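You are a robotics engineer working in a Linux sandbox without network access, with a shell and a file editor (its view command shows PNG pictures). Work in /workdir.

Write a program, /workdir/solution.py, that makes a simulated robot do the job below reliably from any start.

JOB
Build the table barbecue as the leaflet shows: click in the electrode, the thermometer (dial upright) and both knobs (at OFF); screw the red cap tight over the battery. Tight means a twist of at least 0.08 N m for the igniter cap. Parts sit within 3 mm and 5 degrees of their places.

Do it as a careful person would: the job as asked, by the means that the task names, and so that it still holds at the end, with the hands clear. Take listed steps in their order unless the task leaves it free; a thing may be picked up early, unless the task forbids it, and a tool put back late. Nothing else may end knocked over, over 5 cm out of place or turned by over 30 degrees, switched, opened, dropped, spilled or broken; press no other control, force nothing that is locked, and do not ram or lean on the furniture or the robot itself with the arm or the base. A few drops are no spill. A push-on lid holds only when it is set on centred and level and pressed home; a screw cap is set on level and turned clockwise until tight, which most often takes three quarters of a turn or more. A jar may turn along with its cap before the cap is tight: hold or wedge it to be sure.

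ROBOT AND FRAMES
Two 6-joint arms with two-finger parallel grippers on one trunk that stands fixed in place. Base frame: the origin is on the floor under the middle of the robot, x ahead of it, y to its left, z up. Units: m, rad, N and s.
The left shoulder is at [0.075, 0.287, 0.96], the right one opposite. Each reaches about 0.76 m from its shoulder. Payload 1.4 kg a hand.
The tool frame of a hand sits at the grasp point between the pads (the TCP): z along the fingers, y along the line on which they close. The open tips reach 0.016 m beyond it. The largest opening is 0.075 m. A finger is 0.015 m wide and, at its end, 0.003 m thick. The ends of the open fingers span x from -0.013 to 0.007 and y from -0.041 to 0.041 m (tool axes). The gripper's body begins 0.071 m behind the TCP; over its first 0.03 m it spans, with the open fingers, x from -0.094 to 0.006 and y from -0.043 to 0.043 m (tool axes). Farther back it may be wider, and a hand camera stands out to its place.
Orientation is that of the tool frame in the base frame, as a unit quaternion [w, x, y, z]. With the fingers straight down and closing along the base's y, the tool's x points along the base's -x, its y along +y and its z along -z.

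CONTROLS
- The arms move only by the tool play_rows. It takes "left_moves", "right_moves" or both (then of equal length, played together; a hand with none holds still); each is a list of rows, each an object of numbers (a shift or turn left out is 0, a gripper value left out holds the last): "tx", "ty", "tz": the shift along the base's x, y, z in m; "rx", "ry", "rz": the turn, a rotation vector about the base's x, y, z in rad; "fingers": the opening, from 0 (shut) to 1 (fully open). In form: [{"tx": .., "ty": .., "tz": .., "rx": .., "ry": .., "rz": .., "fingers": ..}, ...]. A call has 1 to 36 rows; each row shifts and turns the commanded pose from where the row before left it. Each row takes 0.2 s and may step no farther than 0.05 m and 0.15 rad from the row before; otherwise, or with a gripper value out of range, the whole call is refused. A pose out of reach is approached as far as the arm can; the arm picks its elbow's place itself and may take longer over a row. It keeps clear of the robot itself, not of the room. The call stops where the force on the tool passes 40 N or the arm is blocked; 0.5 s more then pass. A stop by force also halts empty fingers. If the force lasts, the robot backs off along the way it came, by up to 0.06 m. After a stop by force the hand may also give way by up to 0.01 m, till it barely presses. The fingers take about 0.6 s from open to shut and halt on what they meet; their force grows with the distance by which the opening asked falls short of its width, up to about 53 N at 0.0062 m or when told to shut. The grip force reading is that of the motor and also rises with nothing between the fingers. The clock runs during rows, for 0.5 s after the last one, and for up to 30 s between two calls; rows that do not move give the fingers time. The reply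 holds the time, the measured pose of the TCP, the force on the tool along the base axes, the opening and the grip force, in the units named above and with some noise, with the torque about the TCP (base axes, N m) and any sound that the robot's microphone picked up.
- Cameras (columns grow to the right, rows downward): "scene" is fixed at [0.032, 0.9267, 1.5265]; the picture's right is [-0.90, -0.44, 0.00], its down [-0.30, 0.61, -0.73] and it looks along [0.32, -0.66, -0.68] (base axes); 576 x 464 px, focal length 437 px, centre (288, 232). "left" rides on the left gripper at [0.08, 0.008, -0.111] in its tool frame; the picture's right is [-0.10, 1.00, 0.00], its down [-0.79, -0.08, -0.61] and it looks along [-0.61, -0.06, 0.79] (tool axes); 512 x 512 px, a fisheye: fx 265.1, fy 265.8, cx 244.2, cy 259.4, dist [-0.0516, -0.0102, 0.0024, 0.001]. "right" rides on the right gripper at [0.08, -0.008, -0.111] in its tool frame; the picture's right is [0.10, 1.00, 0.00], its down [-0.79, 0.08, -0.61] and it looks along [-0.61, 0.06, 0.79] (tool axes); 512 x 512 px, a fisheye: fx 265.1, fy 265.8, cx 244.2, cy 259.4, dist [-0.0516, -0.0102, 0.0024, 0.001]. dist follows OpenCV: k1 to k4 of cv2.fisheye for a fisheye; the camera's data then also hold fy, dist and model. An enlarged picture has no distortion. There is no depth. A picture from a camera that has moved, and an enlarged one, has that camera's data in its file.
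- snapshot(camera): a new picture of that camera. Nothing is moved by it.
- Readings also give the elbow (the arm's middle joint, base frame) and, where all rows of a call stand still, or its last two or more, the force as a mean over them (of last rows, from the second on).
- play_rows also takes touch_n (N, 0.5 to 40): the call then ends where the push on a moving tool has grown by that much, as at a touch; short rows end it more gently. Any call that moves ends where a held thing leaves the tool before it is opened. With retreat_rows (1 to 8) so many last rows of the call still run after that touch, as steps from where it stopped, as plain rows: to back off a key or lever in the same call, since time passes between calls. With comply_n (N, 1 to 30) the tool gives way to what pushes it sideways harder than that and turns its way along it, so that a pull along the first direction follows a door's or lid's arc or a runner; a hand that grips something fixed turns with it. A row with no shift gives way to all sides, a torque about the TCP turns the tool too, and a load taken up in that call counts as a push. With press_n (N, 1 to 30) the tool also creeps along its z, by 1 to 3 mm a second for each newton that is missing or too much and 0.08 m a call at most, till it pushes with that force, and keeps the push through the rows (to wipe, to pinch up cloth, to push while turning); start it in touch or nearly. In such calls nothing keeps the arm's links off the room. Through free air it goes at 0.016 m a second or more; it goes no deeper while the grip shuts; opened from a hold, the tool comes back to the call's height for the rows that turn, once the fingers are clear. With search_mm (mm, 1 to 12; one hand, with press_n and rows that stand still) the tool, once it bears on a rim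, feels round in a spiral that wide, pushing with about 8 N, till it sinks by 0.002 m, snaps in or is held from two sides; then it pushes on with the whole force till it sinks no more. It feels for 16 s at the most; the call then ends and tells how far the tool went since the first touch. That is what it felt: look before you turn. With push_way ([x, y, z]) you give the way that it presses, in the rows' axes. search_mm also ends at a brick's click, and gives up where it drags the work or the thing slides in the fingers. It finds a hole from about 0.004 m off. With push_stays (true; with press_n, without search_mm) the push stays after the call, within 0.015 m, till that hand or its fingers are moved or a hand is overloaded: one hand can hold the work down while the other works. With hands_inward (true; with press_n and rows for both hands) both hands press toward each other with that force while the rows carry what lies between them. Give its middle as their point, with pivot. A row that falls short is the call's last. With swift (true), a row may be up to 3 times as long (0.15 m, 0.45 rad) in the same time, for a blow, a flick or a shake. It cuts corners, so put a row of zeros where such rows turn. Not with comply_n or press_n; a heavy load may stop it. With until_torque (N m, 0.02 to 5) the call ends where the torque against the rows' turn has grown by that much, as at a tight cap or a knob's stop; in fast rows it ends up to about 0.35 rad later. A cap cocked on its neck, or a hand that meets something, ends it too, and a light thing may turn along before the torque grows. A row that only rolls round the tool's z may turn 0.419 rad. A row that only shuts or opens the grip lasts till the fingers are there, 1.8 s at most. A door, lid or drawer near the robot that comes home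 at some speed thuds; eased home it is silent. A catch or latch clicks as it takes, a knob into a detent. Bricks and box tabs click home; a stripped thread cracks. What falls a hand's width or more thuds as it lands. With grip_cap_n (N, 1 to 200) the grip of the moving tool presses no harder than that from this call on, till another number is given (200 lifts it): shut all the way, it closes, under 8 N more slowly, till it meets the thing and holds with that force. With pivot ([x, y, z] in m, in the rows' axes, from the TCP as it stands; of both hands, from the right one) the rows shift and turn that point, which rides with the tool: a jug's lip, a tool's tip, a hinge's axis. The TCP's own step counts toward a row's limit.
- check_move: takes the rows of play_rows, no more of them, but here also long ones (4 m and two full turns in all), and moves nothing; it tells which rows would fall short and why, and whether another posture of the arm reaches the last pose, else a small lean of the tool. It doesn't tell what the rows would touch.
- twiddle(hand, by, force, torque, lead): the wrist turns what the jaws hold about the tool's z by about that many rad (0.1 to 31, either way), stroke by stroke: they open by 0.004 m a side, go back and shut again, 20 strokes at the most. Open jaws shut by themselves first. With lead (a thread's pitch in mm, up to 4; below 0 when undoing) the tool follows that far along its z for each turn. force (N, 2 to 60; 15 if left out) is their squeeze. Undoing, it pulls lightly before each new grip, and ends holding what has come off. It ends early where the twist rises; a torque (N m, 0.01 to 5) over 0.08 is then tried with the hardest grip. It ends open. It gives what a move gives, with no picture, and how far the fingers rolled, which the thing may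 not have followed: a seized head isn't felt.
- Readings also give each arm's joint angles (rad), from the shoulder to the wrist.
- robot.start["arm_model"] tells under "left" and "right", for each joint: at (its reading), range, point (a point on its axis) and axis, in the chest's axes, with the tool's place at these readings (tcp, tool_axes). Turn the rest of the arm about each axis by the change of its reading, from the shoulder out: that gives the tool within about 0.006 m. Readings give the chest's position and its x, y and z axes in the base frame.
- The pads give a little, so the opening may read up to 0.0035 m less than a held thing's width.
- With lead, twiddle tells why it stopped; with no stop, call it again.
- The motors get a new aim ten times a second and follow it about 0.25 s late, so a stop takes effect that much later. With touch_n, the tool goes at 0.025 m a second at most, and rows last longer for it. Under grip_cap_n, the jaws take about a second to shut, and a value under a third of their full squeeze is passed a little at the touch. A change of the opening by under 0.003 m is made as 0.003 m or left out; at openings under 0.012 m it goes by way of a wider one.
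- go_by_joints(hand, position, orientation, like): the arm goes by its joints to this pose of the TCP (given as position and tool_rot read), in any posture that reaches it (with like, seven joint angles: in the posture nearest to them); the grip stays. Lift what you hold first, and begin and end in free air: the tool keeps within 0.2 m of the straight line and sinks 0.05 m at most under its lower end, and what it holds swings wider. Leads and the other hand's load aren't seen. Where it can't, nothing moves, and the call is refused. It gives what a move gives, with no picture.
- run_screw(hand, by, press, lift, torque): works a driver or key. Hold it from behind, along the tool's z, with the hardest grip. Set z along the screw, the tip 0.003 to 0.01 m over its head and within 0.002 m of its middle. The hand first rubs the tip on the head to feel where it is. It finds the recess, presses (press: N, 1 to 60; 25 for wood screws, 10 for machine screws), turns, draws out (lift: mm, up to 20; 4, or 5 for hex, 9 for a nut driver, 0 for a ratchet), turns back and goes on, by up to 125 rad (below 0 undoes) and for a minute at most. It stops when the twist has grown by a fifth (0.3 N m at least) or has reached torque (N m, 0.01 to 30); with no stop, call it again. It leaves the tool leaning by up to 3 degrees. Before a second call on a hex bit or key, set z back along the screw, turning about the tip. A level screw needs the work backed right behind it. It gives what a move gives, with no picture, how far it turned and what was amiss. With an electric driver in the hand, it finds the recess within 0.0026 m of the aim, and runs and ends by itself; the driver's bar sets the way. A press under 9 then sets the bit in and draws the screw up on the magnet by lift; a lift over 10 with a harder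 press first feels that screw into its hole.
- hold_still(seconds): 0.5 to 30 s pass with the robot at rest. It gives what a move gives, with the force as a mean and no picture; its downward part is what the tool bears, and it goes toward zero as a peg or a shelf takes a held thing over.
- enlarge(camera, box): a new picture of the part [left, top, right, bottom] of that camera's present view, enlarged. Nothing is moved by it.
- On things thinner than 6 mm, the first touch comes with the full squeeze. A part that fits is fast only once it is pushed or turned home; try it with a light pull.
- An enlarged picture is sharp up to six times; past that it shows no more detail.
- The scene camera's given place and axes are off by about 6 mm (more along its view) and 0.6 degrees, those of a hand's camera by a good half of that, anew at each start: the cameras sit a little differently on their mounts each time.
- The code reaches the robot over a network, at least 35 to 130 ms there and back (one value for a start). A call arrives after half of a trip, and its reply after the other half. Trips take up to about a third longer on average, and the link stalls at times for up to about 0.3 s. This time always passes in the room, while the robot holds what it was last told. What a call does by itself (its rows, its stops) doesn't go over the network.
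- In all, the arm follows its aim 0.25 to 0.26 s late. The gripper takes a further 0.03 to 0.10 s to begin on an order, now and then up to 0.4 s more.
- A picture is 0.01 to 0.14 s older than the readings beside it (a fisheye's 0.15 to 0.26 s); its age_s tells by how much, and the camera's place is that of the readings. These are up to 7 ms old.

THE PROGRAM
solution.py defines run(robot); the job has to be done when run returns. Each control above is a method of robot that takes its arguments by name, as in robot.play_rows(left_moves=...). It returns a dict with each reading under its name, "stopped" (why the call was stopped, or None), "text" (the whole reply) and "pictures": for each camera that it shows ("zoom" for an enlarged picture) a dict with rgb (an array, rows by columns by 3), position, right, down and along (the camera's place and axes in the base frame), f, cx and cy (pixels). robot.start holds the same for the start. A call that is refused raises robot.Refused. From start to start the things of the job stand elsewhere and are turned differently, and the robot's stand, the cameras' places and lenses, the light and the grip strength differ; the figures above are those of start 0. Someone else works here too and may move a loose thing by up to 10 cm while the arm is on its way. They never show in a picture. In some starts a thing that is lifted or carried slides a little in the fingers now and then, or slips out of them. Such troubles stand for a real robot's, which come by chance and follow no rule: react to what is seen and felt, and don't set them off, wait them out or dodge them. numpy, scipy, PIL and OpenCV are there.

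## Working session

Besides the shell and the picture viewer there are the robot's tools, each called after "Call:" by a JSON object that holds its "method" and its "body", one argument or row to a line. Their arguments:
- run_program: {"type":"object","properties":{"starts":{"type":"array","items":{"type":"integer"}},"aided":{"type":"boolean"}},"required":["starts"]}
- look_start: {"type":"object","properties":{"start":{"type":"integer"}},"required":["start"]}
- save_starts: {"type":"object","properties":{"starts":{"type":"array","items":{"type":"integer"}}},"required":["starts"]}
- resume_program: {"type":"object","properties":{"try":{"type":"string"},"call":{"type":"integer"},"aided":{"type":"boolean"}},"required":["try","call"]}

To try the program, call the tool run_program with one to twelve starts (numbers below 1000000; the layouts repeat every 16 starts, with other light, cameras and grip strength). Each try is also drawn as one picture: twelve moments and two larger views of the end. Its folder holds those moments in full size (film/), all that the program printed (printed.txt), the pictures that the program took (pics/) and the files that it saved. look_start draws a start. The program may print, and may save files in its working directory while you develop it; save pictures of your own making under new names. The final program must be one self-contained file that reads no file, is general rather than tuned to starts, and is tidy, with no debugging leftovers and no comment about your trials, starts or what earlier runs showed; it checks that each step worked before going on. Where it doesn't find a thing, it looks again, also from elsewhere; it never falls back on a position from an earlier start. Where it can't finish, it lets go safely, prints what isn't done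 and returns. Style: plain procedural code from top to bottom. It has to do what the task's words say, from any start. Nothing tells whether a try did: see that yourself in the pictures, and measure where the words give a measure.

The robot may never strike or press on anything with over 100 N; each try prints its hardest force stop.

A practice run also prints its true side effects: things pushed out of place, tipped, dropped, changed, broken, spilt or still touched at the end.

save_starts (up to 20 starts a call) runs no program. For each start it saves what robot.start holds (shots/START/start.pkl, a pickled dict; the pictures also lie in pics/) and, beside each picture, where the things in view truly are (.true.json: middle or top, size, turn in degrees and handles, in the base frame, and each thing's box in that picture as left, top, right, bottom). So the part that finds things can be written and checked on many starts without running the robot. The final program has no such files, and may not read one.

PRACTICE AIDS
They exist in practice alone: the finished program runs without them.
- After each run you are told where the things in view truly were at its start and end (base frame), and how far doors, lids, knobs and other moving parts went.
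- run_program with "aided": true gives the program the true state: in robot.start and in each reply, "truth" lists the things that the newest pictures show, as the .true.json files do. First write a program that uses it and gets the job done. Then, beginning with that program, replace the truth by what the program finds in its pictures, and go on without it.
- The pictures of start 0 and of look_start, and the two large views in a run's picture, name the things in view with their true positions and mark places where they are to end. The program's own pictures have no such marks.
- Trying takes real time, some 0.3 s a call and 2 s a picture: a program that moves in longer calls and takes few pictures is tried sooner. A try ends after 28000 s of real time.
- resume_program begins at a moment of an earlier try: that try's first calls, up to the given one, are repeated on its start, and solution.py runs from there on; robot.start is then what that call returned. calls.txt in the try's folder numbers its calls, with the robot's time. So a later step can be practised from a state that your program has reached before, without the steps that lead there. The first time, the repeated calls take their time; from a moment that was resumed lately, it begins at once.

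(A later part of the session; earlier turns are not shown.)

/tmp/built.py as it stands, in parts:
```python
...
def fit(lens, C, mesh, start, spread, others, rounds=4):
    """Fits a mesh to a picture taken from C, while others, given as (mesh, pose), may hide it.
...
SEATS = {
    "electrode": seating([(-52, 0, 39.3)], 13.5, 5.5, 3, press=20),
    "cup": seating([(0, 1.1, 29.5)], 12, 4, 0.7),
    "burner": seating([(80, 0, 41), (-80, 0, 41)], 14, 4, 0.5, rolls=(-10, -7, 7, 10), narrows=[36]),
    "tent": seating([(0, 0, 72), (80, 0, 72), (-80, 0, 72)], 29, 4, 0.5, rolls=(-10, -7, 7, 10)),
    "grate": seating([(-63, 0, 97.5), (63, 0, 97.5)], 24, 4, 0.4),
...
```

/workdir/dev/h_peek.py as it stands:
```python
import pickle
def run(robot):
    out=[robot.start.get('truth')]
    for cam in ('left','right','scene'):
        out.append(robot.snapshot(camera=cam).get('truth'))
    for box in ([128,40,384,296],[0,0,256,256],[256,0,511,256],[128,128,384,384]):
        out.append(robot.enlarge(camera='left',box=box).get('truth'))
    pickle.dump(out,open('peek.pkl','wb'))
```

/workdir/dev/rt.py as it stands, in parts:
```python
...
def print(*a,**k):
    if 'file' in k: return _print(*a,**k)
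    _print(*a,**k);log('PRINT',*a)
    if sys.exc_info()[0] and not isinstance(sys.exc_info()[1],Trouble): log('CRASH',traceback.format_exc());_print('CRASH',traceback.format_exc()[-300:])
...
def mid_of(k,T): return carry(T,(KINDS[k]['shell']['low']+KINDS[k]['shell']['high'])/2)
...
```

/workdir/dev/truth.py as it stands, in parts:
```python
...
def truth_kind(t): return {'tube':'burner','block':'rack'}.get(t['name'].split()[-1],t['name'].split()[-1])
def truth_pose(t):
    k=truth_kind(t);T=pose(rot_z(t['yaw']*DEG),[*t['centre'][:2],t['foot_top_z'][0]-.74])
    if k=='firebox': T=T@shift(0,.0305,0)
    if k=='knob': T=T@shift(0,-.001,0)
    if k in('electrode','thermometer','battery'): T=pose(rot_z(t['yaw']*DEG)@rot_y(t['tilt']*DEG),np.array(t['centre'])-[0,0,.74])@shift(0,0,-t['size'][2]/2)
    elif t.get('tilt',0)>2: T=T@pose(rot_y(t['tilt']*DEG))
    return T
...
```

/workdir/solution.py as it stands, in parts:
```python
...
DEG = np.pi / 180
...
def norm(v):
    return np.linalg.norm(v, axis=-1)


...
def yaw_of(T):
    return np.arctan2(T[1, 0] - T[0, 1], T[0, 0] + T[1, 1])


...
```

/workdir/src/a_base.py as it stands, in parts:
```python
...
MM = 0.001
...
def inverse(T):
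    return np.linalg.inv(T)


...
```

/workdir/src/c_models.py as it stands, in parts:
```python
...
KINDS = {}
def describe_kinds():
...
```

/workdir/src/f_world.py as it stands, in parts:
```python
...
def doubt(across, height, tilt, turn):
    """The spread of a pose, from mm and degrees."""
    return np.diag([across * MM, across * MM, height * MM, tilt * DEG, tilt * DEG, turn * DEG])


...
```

```bash
cd /workdir
echo "{1012:[(.517,.18,-5),(.51,.221,3)],1013:[(.492,.095,-88)],1014:[(.407,.254,-93)],1015:[(.445,.206,-89)]}" > dev/boxes.txt
(OMP_NUM_THREADS=1 timeout 400 python dev/inner.py runs/070_start1012 runs/070_start1015 > v/in1.txt 2>&1 &) ; OMP_NUM_THREADS=1 timeout 400 python dev/inner.py runs/070_start1013 runs/070_start1014; while pgrep -f dev/inner.py >/dev/null; do sleep 3; done; cat v/in1.txt; OMP_NUM_THREADS=1 python dev/inner3.py 1012 1013 1014 1015; python dev/inner2.py v/a.png 1012 1013 1014 1015 > /dev/null; grep -v "play_rows$\|snapshot$\|enlarge$" runs/070_start1012/calls.txt | head -20
```

```text
1013 {'electrode': 45, 'cup': 47, 'burner': 93, 'tent': 142, 'grate': 95, 'battery': 20}
1014 {'electrode': 121, 'cup': 122, 'burner': 243, 'tent': 364, 'grate': 246, 'battery': 87}
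1012 {'electrode': 190, 'cup': 197, 'burner': 390, 'tent': 622, 'grate': 420, 'battery': 175}
1015 {'electrode': 78, 'cup': 80, 'burner': 158, 'tent': 249, 'grate': 172, 'battery': 63}
1012 ele 0.4/0(0.62) cup 1.1/0(0.80) bur 0.6/0(0.31) bur 0.3/0(0.54) ten 0.5/0(0.59) ten 1.7/0(0.60) ten 1.8/1(0.51) gra 0.2/1(0.31) gra 3.4/0(0.33)
1013 ele 0.3/0(0.68) cup 0.8/1(0.57) bur 0.9/1(0.51) bur 0.4/1(0.53) ten 2.2/0(0.30) ten 1.5/0(0.38) ten 3.8/0(0.35) gra 0.5/0(0.23) gra 1.6/0(0.58)
1014 ele 0.1/0(0.74) cup 2.9/0(0.75) bur 0.4/0(0.51) bur 0.8/0(0.57) ten 0.2/0(0.55) ten 0.5/1(0.63) ten 0.7/0(0.43) gra 3.8/0(0.62) gra 1.1/0(0.53)
1015 ele 0.3/0(0.73) cup 2.4/0(0.77) bur 4.1/1(0.39) bur 1.0/0(0.53) ten 0.6/0(0.65) ten 1.3/0(0.60) ten 2.8/0(0.52) gra 2.1/1(0.48) gra 0.7/0(0.52)
```

View /workdir/v/a.png

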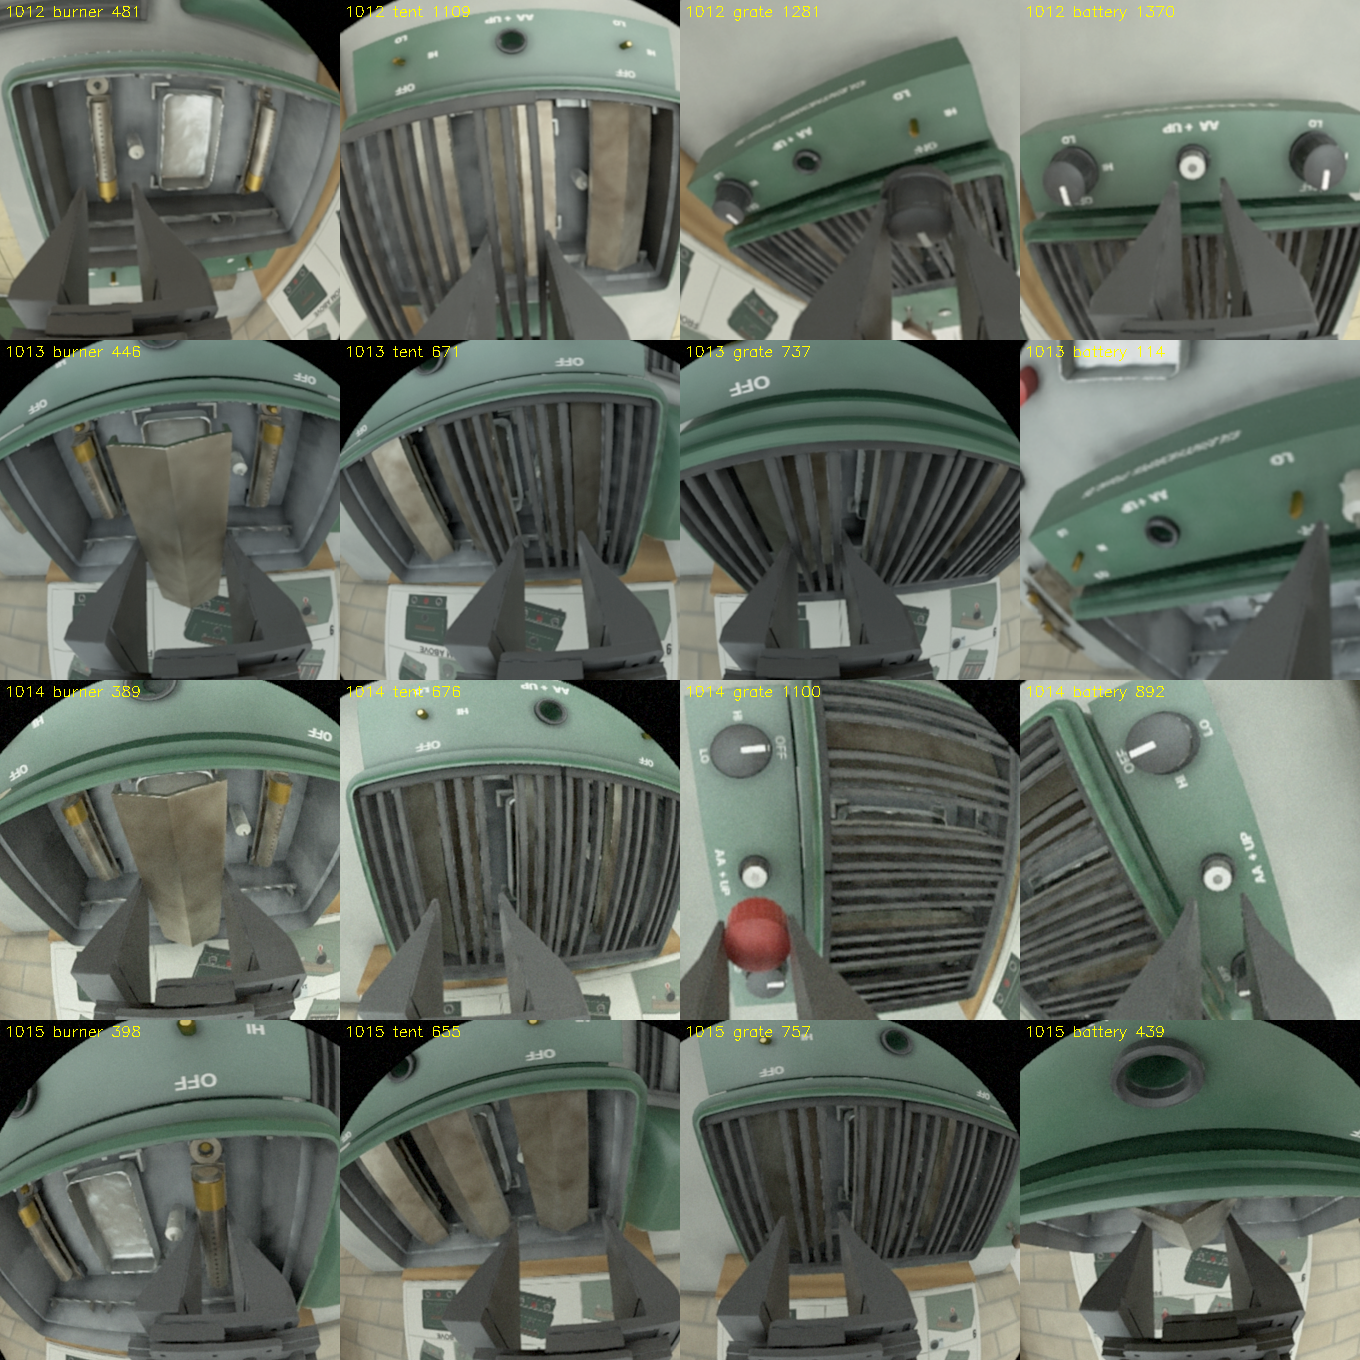

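View /workdir/runs/070_start1012/film.png

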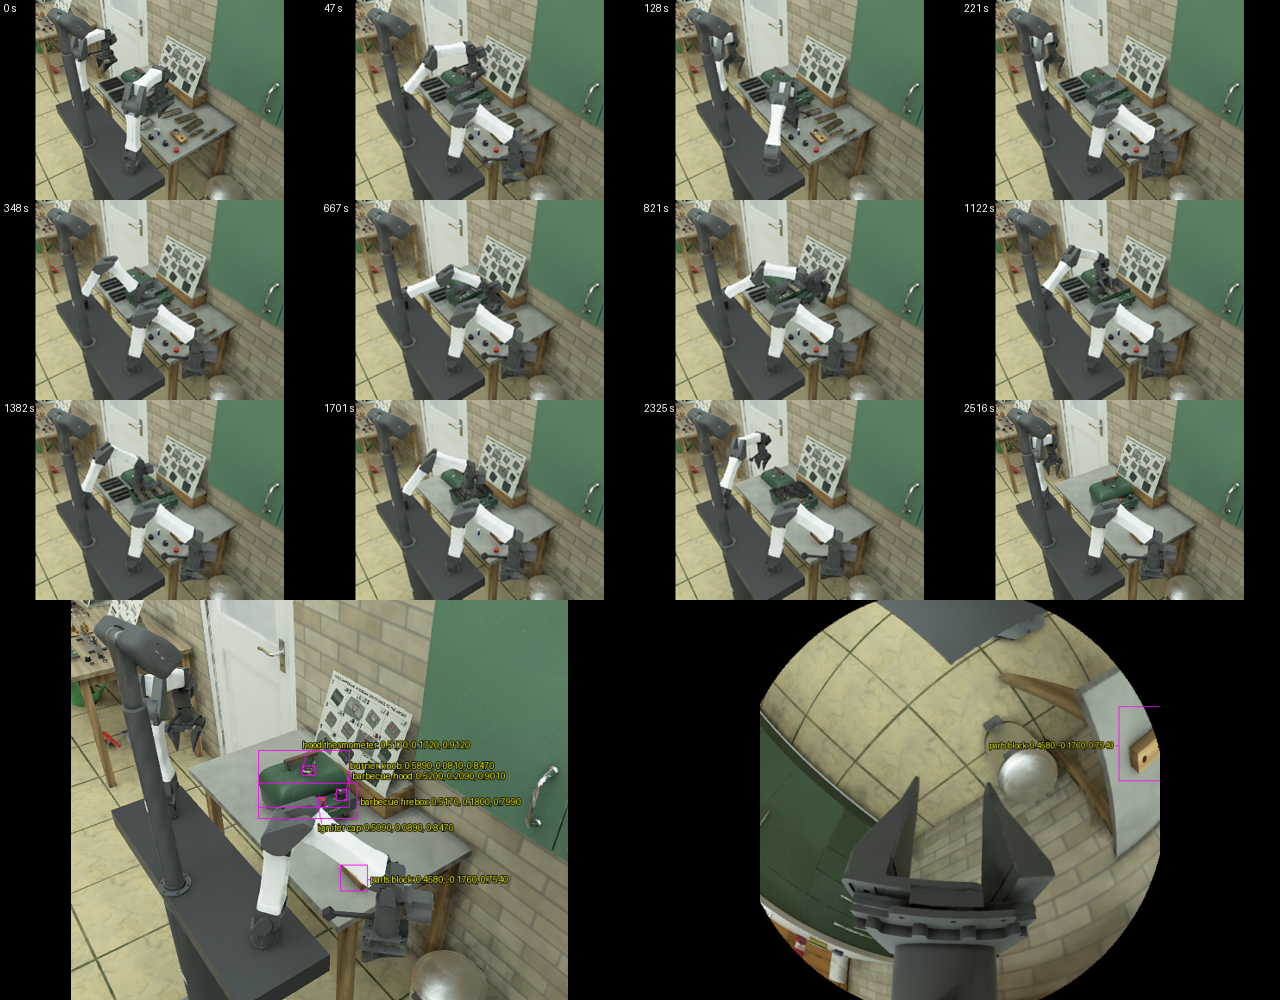

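```bash
cd /workdir; cat > dev/inner4.py <<'EOF'
import sys
exec(open('/workdir/dev/rt.py').read())
describe_kinds()
for a in sys.argv[1:]:
    s,k,i=a.split(':');i=int(i);S=SEATS[k]['seats'][i]
    rows=pickle.load(open(f'/workdir/v/inner_{s}.pkl','rb'))
    w=[r for r in rows[k] if r[1]==i];top=max(r[2] for r in w);w=[r for r in w if r[2]>.7*top];o=[]
    for r in w[-34:]:
        B,C,lens=r[8:11];lens=dict(lens,rgb=cv2.imread(r[7])[...,::-1].copy())
        fb=fit(lens,C,KINDS['firebox']['mesh'],B,doubt(2,2,.5,.5),[(KINDS[k]['mesh'],B@S2) for S2 in SEATS[k]['seats']]);B=fb['T']
        oth=[(KINDS['firebox']['mesh'],B)]+[(KINDS[k]['mesh'],B@S2) for S2 in SEATS[k]['seats'] if S2 is not S]
        f=fit(lens,C,KINDS[k]['mesh'],B@S,doubt(3,.3,.5,3),oth);T=inverse(B)@f['T'];e=(mid_of(k,T)-mid_of(k,S))/MM
        if f['score']>.42: o.append(f"{r[0]}:({e[0]:.1f},{e[1]:.1f}) {f['score']:.2f}/{fb['score']:.2f}")
    print(a,'  '.join(o[-16:]),flush=True)
EOF
(OMP_NUM_THREADS=1 python dev/inner4.py 1000:tent:2 1009:grate:0 1012:grate:1 > v/in1.txt &); OMP_NUM_THREADS=1 python dev/inner4.py 1013:tent:2 1014:grate:0 1015:burner:0; sleep 4; cat v/in1.txt
```

```text
1013:tent:2 626:(0.8,-1.4) 0.72/0.51  701:(5.7,-1.5) 0.44/0.48
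1014:grate:0 654:(-0.4,-0.4) 0.56/0.48  656:(-2.0,-1.2) 0.54/0.45  799:(-0.0,-6.4) 0.58/0.52  801:(-0.3,-4.1) 0.62/0.50  806:(-0.1,-4.6) 0.60/0.51  808:(-0.8,-3.7) 0.62/0.49  813:(-0.8,-3.7) 0.62/0.49  824:(-1.1,-3.5) 0.61/0.50  832:(-1.3,-1.3) 0.63/0.53  1035:(-0.0,4.0) 0.66/0.49  1079:(-3.2,-1.6) 0.47/0.46  1100:(-2.3,-2.1) 0.53/0.42
1015:burner:0 317:(0.5,0.6) 0.56/0.55  383:(1.2,1.3) 0.48/0.58  385:(-0.4,-0.0) 0.48/0.53  388:(-3.4,0.5) 0.44/0.46  398:(1.8,1.5) 0.47/0.46  411:(0.1,1.0) 0.46/0.57  435:(0.6,2.5) 0.49/0.74  437:(0.2,3.2) 0.51/0.73  471:(1.2,3.3) 0.52/0.73  834:(-3.4,-2.3) 0.42/0.48  855:(-5.1,-0.7) 0.46/0.49
1000:tent:2 657:(-0.3,1.2) 0.61/0.54  661:(-0.7,-1.1) 0.68/0.58  680:(-1.0,0.7) 0.49/0.54  818:(4.9,1.0) 0.42/0.59  822:(-2.6,-1.2) 0.51/0.55  947:(-4.6,-0.6) 0.45/0.41  1119:(-3.5,1.8) 0.49/0.40  1153:(-2.3,4.1) 0.48/0.43  1180:(-2.7,1.7) 0.49/0.40  1195:(-1.2,2.7) 0.46/0.44  1282:(-2.2,4.0) 0.47/0.43  1341:(-2.7,-1.1) 0.44/0.52  1342:(-2.7,-0.5) 0.46/0.52
1009:grate:0 936:(-0.6,0.1) 0.50/0.57  939:(-2.3,0.2) 0.52/0.48  941:(-0.6,0.3) 0.50/0.51  962:(1.6,0.1) 0.58/0.53  1035:(0.0,-3.8) 0.53/0.45  1038:(-0.4,0.1) 0.55/0.55  1058:(0.2,-3.8) 0.53/0.44  1173:(-1.0,-0.1) 0.49/0.46
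1012:grate:1 1160:(1.8,-0.5) 0.44/0.48
```

```bash
cd /workdir; OMP_NUM_THREADS=1 python dev/inner4.py 1002:burner:0 1007:burner:0 1004:burner:0 | cut -c1-520; python - <<'EOF'
import glob,os,cv2,numpy as np,json
rows=[]
for s,xy in {1000:(.441,.2),1003:(.354,.208),1009:(.427,.253),1013:(.401,.091),1015:(.354,.205)}.items():
    d=glob.glob(f'/workdir/runs/06[78]_start{s}')+glob.glob(f'/workdir/runs/070_start{s}');T=[]
    for f in sorted(glob.glob(d[0]+'/pics/*_left.png'),key=lambda f:int(os.path.basename(f).split('_')[0])):
        im=cv2.imread(f).astype(int);j=json.load(open(f[:-3]+'json'))
        red=(im[...,2]>1.7*im[...,1])&(im[...,2]>70);p=np.array(j['position'])
        if red[200:340,190:310].sum()>1200 and np.hypot(*(p[:2]-xy))<.12 and p[2]<1.03:
            t=cv2.resize(im[130:370,130:370].astype(np.uint8),(260,260));cv2.putText(t,f"{s} {os.path.basename(f)[:4]}",(4,16),0,.5,(0,255,255),1);T.append(t)
    T=T[:2]+[np.zeros((260,260,3),np.uint8)]*2;rows.append(np.vstack(T[:2]))
cv2.imwrite('/workdir/v/a.png',np.hstack(rows))
EOF
```

```text
1002:burner:0 300:(-0.0,1.5) 0.54/0.56  363:(0.1,0.7) 0.50/0.57  365:(-0.7,0.0) 0.49/0.53  367:(2.0,1.1) 0.48/0.46  378:(1.3,1.2) 0.47/0.47  380:(1.3,1.4) 0.48/0.44  389:(-0.7,0.5) 0.49/0.43  393:(1.0,0.3) 0.46/0.52  418:(-0.6,-0.0) 0.61/0.74  422:(0.2,1.8) 0.45/0.70  425:(0.2,1.5) 0.46/0.72
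1007:burner:0 289:(0.1,0.6) 0.56/0.56  293:(0.2,-0.2) 0.59/0.57  358:(0.5,0.5) 0.51/0.67  360:(1.3,-0.0) 0.52/0.58  362:(1.3,-0.5) 0.53/0.60  364:(1.9,1.3) 0.51/0.46  366:(2.0,-0.1) 0.54/0.49  374:(2.3,0.9) 0.52/0.49  377:(2.6,1.2) 0.54/0.49  387:(1.6,0.8) 0.55/0.45  391:(1.0,0.1) 0.51/0.60  411:(0.9,0.6) 0.56/0.73  413:(0.8,0.3) 0.52/0.70  416:(0.4,2.2) 0.58/0.67  419:(0.8,1.9) 0.55/0.68  439:(0.5,0.3) 0.63/0.74
1004:burner:0 357:(-0.4,-0.2) 0.57/0.53  424:(1.3,0.7) 0.46/0.54  426:(1.1,0.3) 0.48/0.50  444:(-4.0,-1.9) 0.50/0.50  462:(1.5,0.1) 0.44/0.51  483:(-0.7,-0.4) 0.47/0.63  485:(0.8,0.5) 0.50/0.62  487:(-1.1,-0.5) 0.55/0.64  489:(-1.1,-0.6) 0.54/0.63  505:(-0.2,1.4) 0.48/0.61  509:(-0.5,0.7) 0.53/0.66  753:(0.2,0.4) 0.47/0.45  754:(0.3,0.0) 0.44/0.44
```

View /workdir/v/a.png

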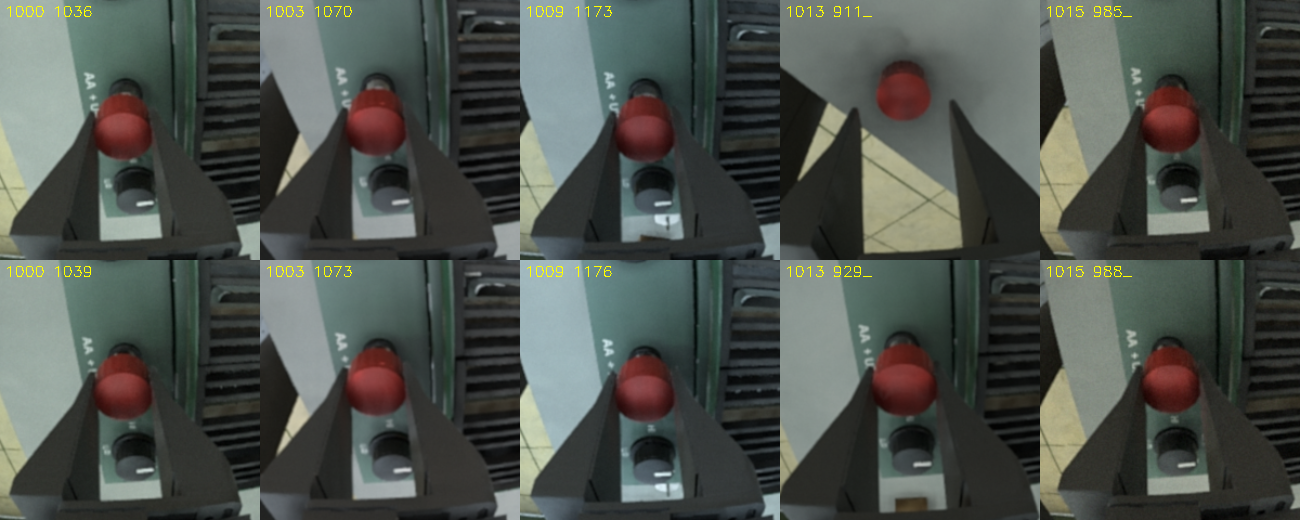

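```bash
cd /workdir; grep -n "def screw_tight" -B32 -A48 solution.py | cut -d- -f2- | cut -c1-140; tail -50 solution.py
```

```text
    """How much of a turn round the thing the arm has room for, starting from this pose."""
    angles = np.linspace(0, wanted, 2 + int(abs(wanted) / 0.05))
    tools = orbit(name, tool, angles)
    q = joints_for(hand, tools)
    dots = hand_at(ARMS[hand]["gap"] + 0.004)["shell"]["dots"]
    reach = np.minimum(arm_room(hand, q) / 0.07, arm_room(hand, joints_for(hand, raised(tools, 0.035))) / 0.03)
    room = np.minimum(reach, clearance(carry(tools, dots), obstacles(name)) / 0.002)
    fine = (room >= min(room[0], 1)) & (arm_room(hand, q) >= min(arm_room(hand, q[0]), 0))
    fine &= clearance(forearm_points(hand, np.nan_to_num(q)), room_bodies()) > 0.01
    return angles[max(np.argmin(np.r_[fine, False]) - 1, 0)]


def go_round(name, hand, angle, sink=0.0, pace=0.7):
    shares = np.linspace(0, 1, 2 + int(abs(angle) / 0.03))
    tools = orbit(name, where(hand), angle * shares)
    tools[:, 2, 3] -= sink * shares
    if drive(hand, joints_for(hand, tools), pace, 2):
        raise Trouble("the hand was stopped while it turned")


def reach_back(name, hand, grip, angle):
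    """Opens, goes back round the thing and lines up on it again; grip is the tool's pose in the thing's frame."""
    set_fingers(hand, NODES[name]["width"] + 0.012)
    go_round(name, hand, free_turn(name, hand, where(hand), angle))
    for _ in range(2):
        observe(host_of(name), picture(hand))
        aim = where(name) @ grip
        aim = orbit(name, aim, [yaw_of(where(hand) @ inverse(aim))])[0]
        if home_in(hand, aim, inverse(grip)[None, :3, 3], MM, 2 * DEG, 9 * DEG, 3):
            break


2820:def screw_tight(name, seat):
    """Turns the cap clockwise, stroke by stroke, till it resists with more than the twist that the leaflet asks for."""
    hand, arm = holder_of(name), ARMS[holder_of(name)]
    grip = pose(pointing(0), (0, 0, 0.024))
    set_node(name, "firebox", raised(seat, 0.003), doubt(0.3, 1, 0.5, 0), wander=doubt(0.3, 1, 0.5, 0))
    readings = []
    for stroke in range(36):
        room = -free_turn(name, hand, where(hand), -2.1 if stroke else -1.05)
        steps = int(np.ceil(room / 0.45))
        for _ in range(steps):
            go_round(name, hand, -room / steps, THREAD * room / steps / (2 * np.pi))
            readings.append(arm["torque"][2])
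            if len(readings) > 6 and np.median(readings[-3:]) > np.percentile(readings, 30) + TIGHT:
                return
        reach_back(name, hand, grip, 2.1)
        set_fingers(hand, 0, 30)
        if abs(arm["gap"] - NODES[name]["width"]) > 4 * MM:
            raise Trouble("the fingers missed it")
    raise Trouble("it does not get tight")


def turn_wanted(name, seat):
    """How far a round part has to be turned; the cap always goes on clockwise."""
    return -2.0 if name == "cap" else -yaw_of(inverse(where(host_of(name)) @ seat) @ where(name))


def plan_turn(name, seat):
    """The grip on a round part in its seat from which it can be turned farthest the way it has to go."""
    facts, wanted = kind_of(name), turn_wanted(name, seat)
    standing = spin(yaw_of(inverse(where(host_of(name)) @ seat) @ where(name)))
    costs = seat_stop(name, seat @ standing, facts["tools"], facts["widths"], obstacles(name))["costs"]
    steps = np.arange(2 + int(abs(wanted) / (2 * np.pi) * ROUND))
    worst = np.maximum.accumulate([np.roll(costs, -k if wanted > 0 else k, 2) for k in steps])
    short = steps[-1] - steps
    total = (worst + (facts["costs"] + facts["shunned"])[..., None]).T + 0.5 * short + REGRIP * (short > 0) + 30 * (steps == 0)
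    start, way, side, _ = np.unravel_index(total.argmin(), total.shape)
    return dict(hand=HANDS[side], tool=spin(2 * np.pi * start / ROUND) @ facts["tools"][way], point=facts["points"][way],
                width=facts["widths"][way], way=way, cost=total.min())


def set_upright(name, seat):
    """Turns a knob or the thermometer in its seat as far as this grip allows, and tells whether its marks came right."""
    hand = holder_of(name)
    for turn in range(7):
        if not find_marks(name, hand):
            raise Trouble("its marks are not to be seen")
        wanted = turn_wanted(name, seat)
        room = free_turn(name, hand, where(hand), wanted)
        if abs(wanted) >= 1.5 * DEG and abs(room) >= min(0.5 * abs(wanted), 0.1):
            if not any(np.array_equal(NODES[name]["seat"], seat) for name in things(kind_name))]


def assemble():
    """Fills seat after seat; a mishap is followed by a new attempt, till one kind of part has had too many."""
    mishaps = dict.fromkeys(SEATS, 0)
    for _ in range(80):
        if not open_seats():
            return
        kind_name, seat = open_seats()[0]
        try:
            fit_part(choose_part(kind_name, seat), seat)
            RIG.pop("grip", None)
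        except Exception as trouble:
            print(f"{kind_name}: {trouble}")
            try:
                recover(kind_name, mishaps[kind_name])
            except Exception as further:
                print(f"{kind_name}: {further}")
            mishaps[kind_name] += 1
            if mishaps[kind_name] >= ATTEMPTS + len(SEATS[kind_name]["seats"]):
                return


def clear_hands():
    for hand in (busy_hand(), other(busy_hand())):
        for step in (back_off, lambda hand: load_of(hand) and set_down(load_of(hand), *plan_rest(load_of(hand))),
                     lambda hand: travel(hand, PARKED[hand], False)):
            try:
                step(hand)
            except Exception as trouble:
                print(f"{hand} hand: {trouble}")


def run(robot):
    RIG["robot"] = robot
    describe_kinds()
    begin_belief(robot.start)
    for hand in HANDS:
        find_own_fingers(hand, dict(ARMS[hand]["lens"], hand=hand))
    try:
        find_stand()
        survey((0, 0.5, -0.5), set(missing()) - {"rack"})
        RIG["surveyed"] = True
        assemble()
    except Exception as trouble:
        print(trouble)
    clear_hands()
    undone = [kind_name for kind_name, _ in open_seats()]
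    print("Not done: " + ", ".join(undone) if undone else "The barbecue is built.")
```

```bash
cd /workdir; python - <<'EOF'
import glob,os
for s,ns in((1015,(471,655)),(1014,(808,832))):
    d=f'/workdir/runs/070_start{s}'
    pics=sorted({int(os.path.basename(f).split('_')[0]) for f in glob.glob(d+'/pics/*.png')}-{0})
    calls=[int(l.split()[0]) for l in open(d+'/calls.txt') if l.split()[-1] in('snapshot','enlarge')]
    print(s,len(pics),len(calls),[(n,calls[pics.index(n)]) for n in ns])
EOF
cp dev/h_peek.py solution.py
```

```text
1015 313 313 [(471, 425), (655, 603)]
1014 372 372 [(808, 753), (832, 776)]
```

Call:
{"method": "resume_program", "body": {
  "try": "070_start1015",
  "call": 603,
  "aided": true
}}

```text
start 1015: the program ran to its end; ended at 861 s after 7 calls; force stops 0; side effects: none; picture: runs/071_start1015/film.png
truly, at the start (base frame, m): barbecue firebox middle [0.445, 0.206, 0.799], turned -89.0 degrees; foil grease cup middle [0.317, -0.004, 0.751], turned -88.0 degrees; burner tube middle [0.392, -0.276, 0.751], turned -84.0 degrees; burner tube middle [0.583, -0.235, 0.751], turned 96.0 degrees; flame tent middle [0.514, 0.015, 0.751], turned -95.0 degrees; flame tent middle [0.585, -0.057, 0.751], turned -90.0 degrees; flame tent middle [0.592, -0.162, 0.751], turned -95.0 degrees; half grate middle [0.353, 0.588, 0.747], turned -90.0 degrees; half grate middle [0.353, 0.433, 0.747], turned -90.0 degrees; igniter battery middle [0.472, -0.165, 0.765], turned 23.0 degrees; barbecue hood middle [0.541, 0.505, 0.793], turned -90.0 degrees; spark electrode middle [0.385, -0.082, 0.746], turned -178.0 degrees; burner knob middle [0.303, -0.074, 0.752], turned -49.0 degrees; burner knob middle [0.272, -0.136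, 0.752], turned -1.0 degrees; igniter cap middle [0.465, -0.211, 0.752], turned -9.0 degrees; hood thermometer middle [0.324, -0.199, 0.758], turned 179.0 degrees
truly, at the end (base frame, m): barbecue firebox middle [0.445, 0.206, 0.799], turned -89.0 degrees; foil grease cup middle [0.475, 0.207, 0.781], turned -90.0 degrees; burner tube middle [0.478, 0.127, 0.793], turned -89.0 degrees; flame tent middle [0.474, 0.287, 0.823], turned -89.0 degrees; flame tent middle [0.477, 0.207, 0.823], turned -89.0 degrees; flame tent middle [0.477, 0.128, 0.823], turned 91.0 degrees; half grate middle [0.353, 0.588, 0.747], turned -90.0 degrees; half grate middle [0.353, 0.433, 0.747], turned -90.0 degrees; igniter battery middle [0.472, -0.165, 0.765], turned 23.0 degrees; barbecue hood middle [0.541, 0.505, 0.793], turned -90.0 degrees; spark electrode middle [0.475, 0.259, 0.795], turned 107.0 degrees; burner knob middle [0.303, -0.074, 0.752], turned -49.0 degrees; burner knob middle [0.272, -0.136, 0.752], turned -1.0 degrees; igniter cap middle [0.465, -0.211, 0.752], turned -9.0 degrees; hood thermometer middle [0.324, -0.199, 0.758], turned 179.0 degrees; leaflet middle [0.725, 0.203, 0.975], turned -90.0 degrees
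```

```bash
cd /workdir; cp bak/solution_built_067.py solution.py; cat > dev/peek.py <<'EOF'
import sys
exec(open('/workdir/dev/rt.py').read())
describe_kinds()
tr=[t for l in pickle.load(open(glob.glob(f'/workdir/runs/{sys.argv[1]}*')[0]+'/peek.pkl','rb')) if l for t in l if 'yaw' in t]
B=next(truth_pose(t) for t in tr if truth_kind(t)=='firebox');last={}
for t in tr:
    k=truth_kind(t)
    if k in SEATS and k!='thermometer':
        T=inverse(B)@truth_pose(t);i=int(np.argmin([norm(mid_of(k,T)-mid_of(k,s)) for s in SEATS[k]['seats']]));e=(mid_of(k,T)-mid_of(k,SEATS[k]['seats'][i]))/MM
        if norm(e)<60: last[k,i]=f"{k}{i} {norm(e):.1f} mm {np.round(e,1)} tilt {t['tilt']} yaw {yaw_of(T)/DEG:.0f}"
print('\n'.join(last[k] for k in sorted(last)))
EOF
python dev/peek.py 071
```

```text
burner0 1.6 mm [-0.4  1.1  1. ] tilt 0 yaw 0
burner1 1.1 mm [-0.5 -0.1  1. ] tilt 0 yaw 0
cup0 1.7 mm [-0.5 -1.6  0.5] tilt 0 yaw -1
electrode0 1.4 mm [-0.5  0.4  1.2] tilt 0 yaw -164
tent0 1.6 mm [-0.4  1.5  0. ] tilt 0 yaw 0
tent1 1.5 mm [-1.5  0.1  0. ] tilt 0 yaw 180
tent2 0.5 mm [-0.5 -0.1  0. ] tilt 0 yaw 0
```

```bash
cd /workdir; cp dev/h_peek.py solution.py
```

```text
(no output)
```

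Call:
{"method": "resume_program", "body": {
  "try": "070_start1014",
  "call": 776,
  "aided": true
}}

```text
start 1014: the program ran to its end; ended at 1082 s after 7 calls; force stops 0; side effects: none; picture: runs/072_start1014/film.png
truly, at the start (base frame, m): barbecue firebox middle [0.407, 0.254, 0.799], turned -93.0 degrees; foil grease cup middle [0.275, 0.046, 0.751], turned -91.0 degrees; burner tube middle [0.502, -0.158, 0.751], turned -83.0 degrees; burner tube middle [0.477, -0.216, 0.751], turned 89.0 degrees; flame tent middle [0.424, 0.066, 0.751], turned -93.0 degrees; flame tent middle [0.49, -0.011, 0.751], turned -89.0 degrees; flame tent middle [0.419, -0.092, 0.751], turned -84.0 degrees; half grate middle [0.257, 0.632, 0.747], turned -90.0 degrees; half grate middle [0.253, 0.483, 0.747], turned -90.0 degrees; igniter battery middle [0.244, -0.126, 0.765], turned 52.0 degrees; barbecue hood middle [0.445, 0.563, 0.793], turned -90.0 degrees; spark electrode middle [0.298, -0.041, 0.755], turned -88.0 degrees; burner knob middle [0.229, -0.045, 0.752], turned -112.0 degrees; burner knob middle [0.192, -0.163, 0.752], turned -11.0 degrees; igniter cap middle [0.186, -0.22, 0.752], turned 52.0 degrees; hood thermometer middle [0.304, -0.203, 0.752], turned -159.0 degrees
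truly, at the end (base frame, m): barbecue firebox middle [0.407, 0.254, 0.799], turned -93.0 degrees; foil grease cup middle [0.437, 0.254, 0.781], turned -93.0 degrees; flame tent middle [0.441, 0.333, 0.823], turned -93.0 degrees; flame tent middle [0.435, 0.173, 0.823], turned -93.0 degrees; flame tent middle [0.438, 0.253, 0.823], turned -93.0 degrees; half grate middle [0.44, 0.317, 0.844], turned -93.0 degrees; half grate middle [0.434, 0.19, 0.844], turned -93.0 degrees; igniter battery middle [0.244, -0.126, 0.765], turned 52.0 degrees; barbecue hood middle [0.445, 0.563, 0.793], turned -90.0 degrees; spark electrode middle [0.44, 0.305, 0.795], turned 177.0 degrees; burner knob middle [0.32, 0.339, 0.847], turned -93.0 degrees; burner knob middle [0.312, 0.179, 0.847], turned -92.0 degrees; igniter cap middle [0.186, -0.22, 0.752], turned 52.0 degrees; hood thermometer middle [0.304, -0.203, 0.752], turned -159.0 degrees; leaflet middle [0.625, 0.253, 0.975], turned -90.0 degrees; parts block middle [0.3, -0.132, 0.754], turned -90.0 degrees
```

```bash
cd /workdir; cp bak/solution_built_067.py solution.py; python dev/peek.py 072; cmp solution.py runs/070_start1015/solution.py && cmp solution.py runs/067_start1000/solution.py && echo "solution.py = the tried program"; grep -n "#" solution.py | grep -v "# ------" | head; grep -niE "trial|start [0-9]|layout|debug|harness|earlier run" solution.py | head
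```

```text
burner0 1.1 mm [-0.5 -0.3  1. ] tilt 0 yaw -0
burner1 1.2 mm [ 0.3 -0.6  1. ] tilt 0 yaw -0
cup0 2.3 mm [-1.6 -1.6  0.5] tilt 0 yaw -0
electrode0 1.4 mm [-0.7 -0.2  1.2] tilt 0 yaw -90
grate0 1.9 mm [-1.6 -0.8  0.5] tilt 0 yaw -0
grate1 0.7 mm [-0.5 -0.2  0.5] tilt 0 yaw -0
knob0 1.0 mm [-0.3 -0.8 -0.5] tilt 0 yaw -0
knob1 0.7 mm [-0.1 -0.4 -0.5] tilt 0 yaw 1
tent0 0.8 mm [-0.6  0.5  0. ] tilt 0 yaw -0
tent1 1.8 mm [-0.6  1.7  0. ] tilt 0 yaw -0
tent2 1.0 mm [-0.7 -0.7  0. ] tilt 0 yaw -0
solution.py = the tried program
217:# z, then the edges in x, then the inner and the outer face beyond half the opening
419:# where a thing can be pinched whichever way up it lies: the points, the axis of the jaws (None: across a round
420:# thing), the width and how far the fingertips pass the point
752:#
753:# Every node has a parent, a pose T in it and six places in the filter. An arm has eighteen: the zero error of each
754:# joint, the sag of three of them under the arm's weight, the present play in each, and the shift of its foot.
1515:# how each paint differs from the table in lightness, two tints and busyness: the mean, then the spread
1532:# the tone in which the marks of a round thing stand out, and dots (mm) where it is higher (1) or lower (-1) than about them
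```

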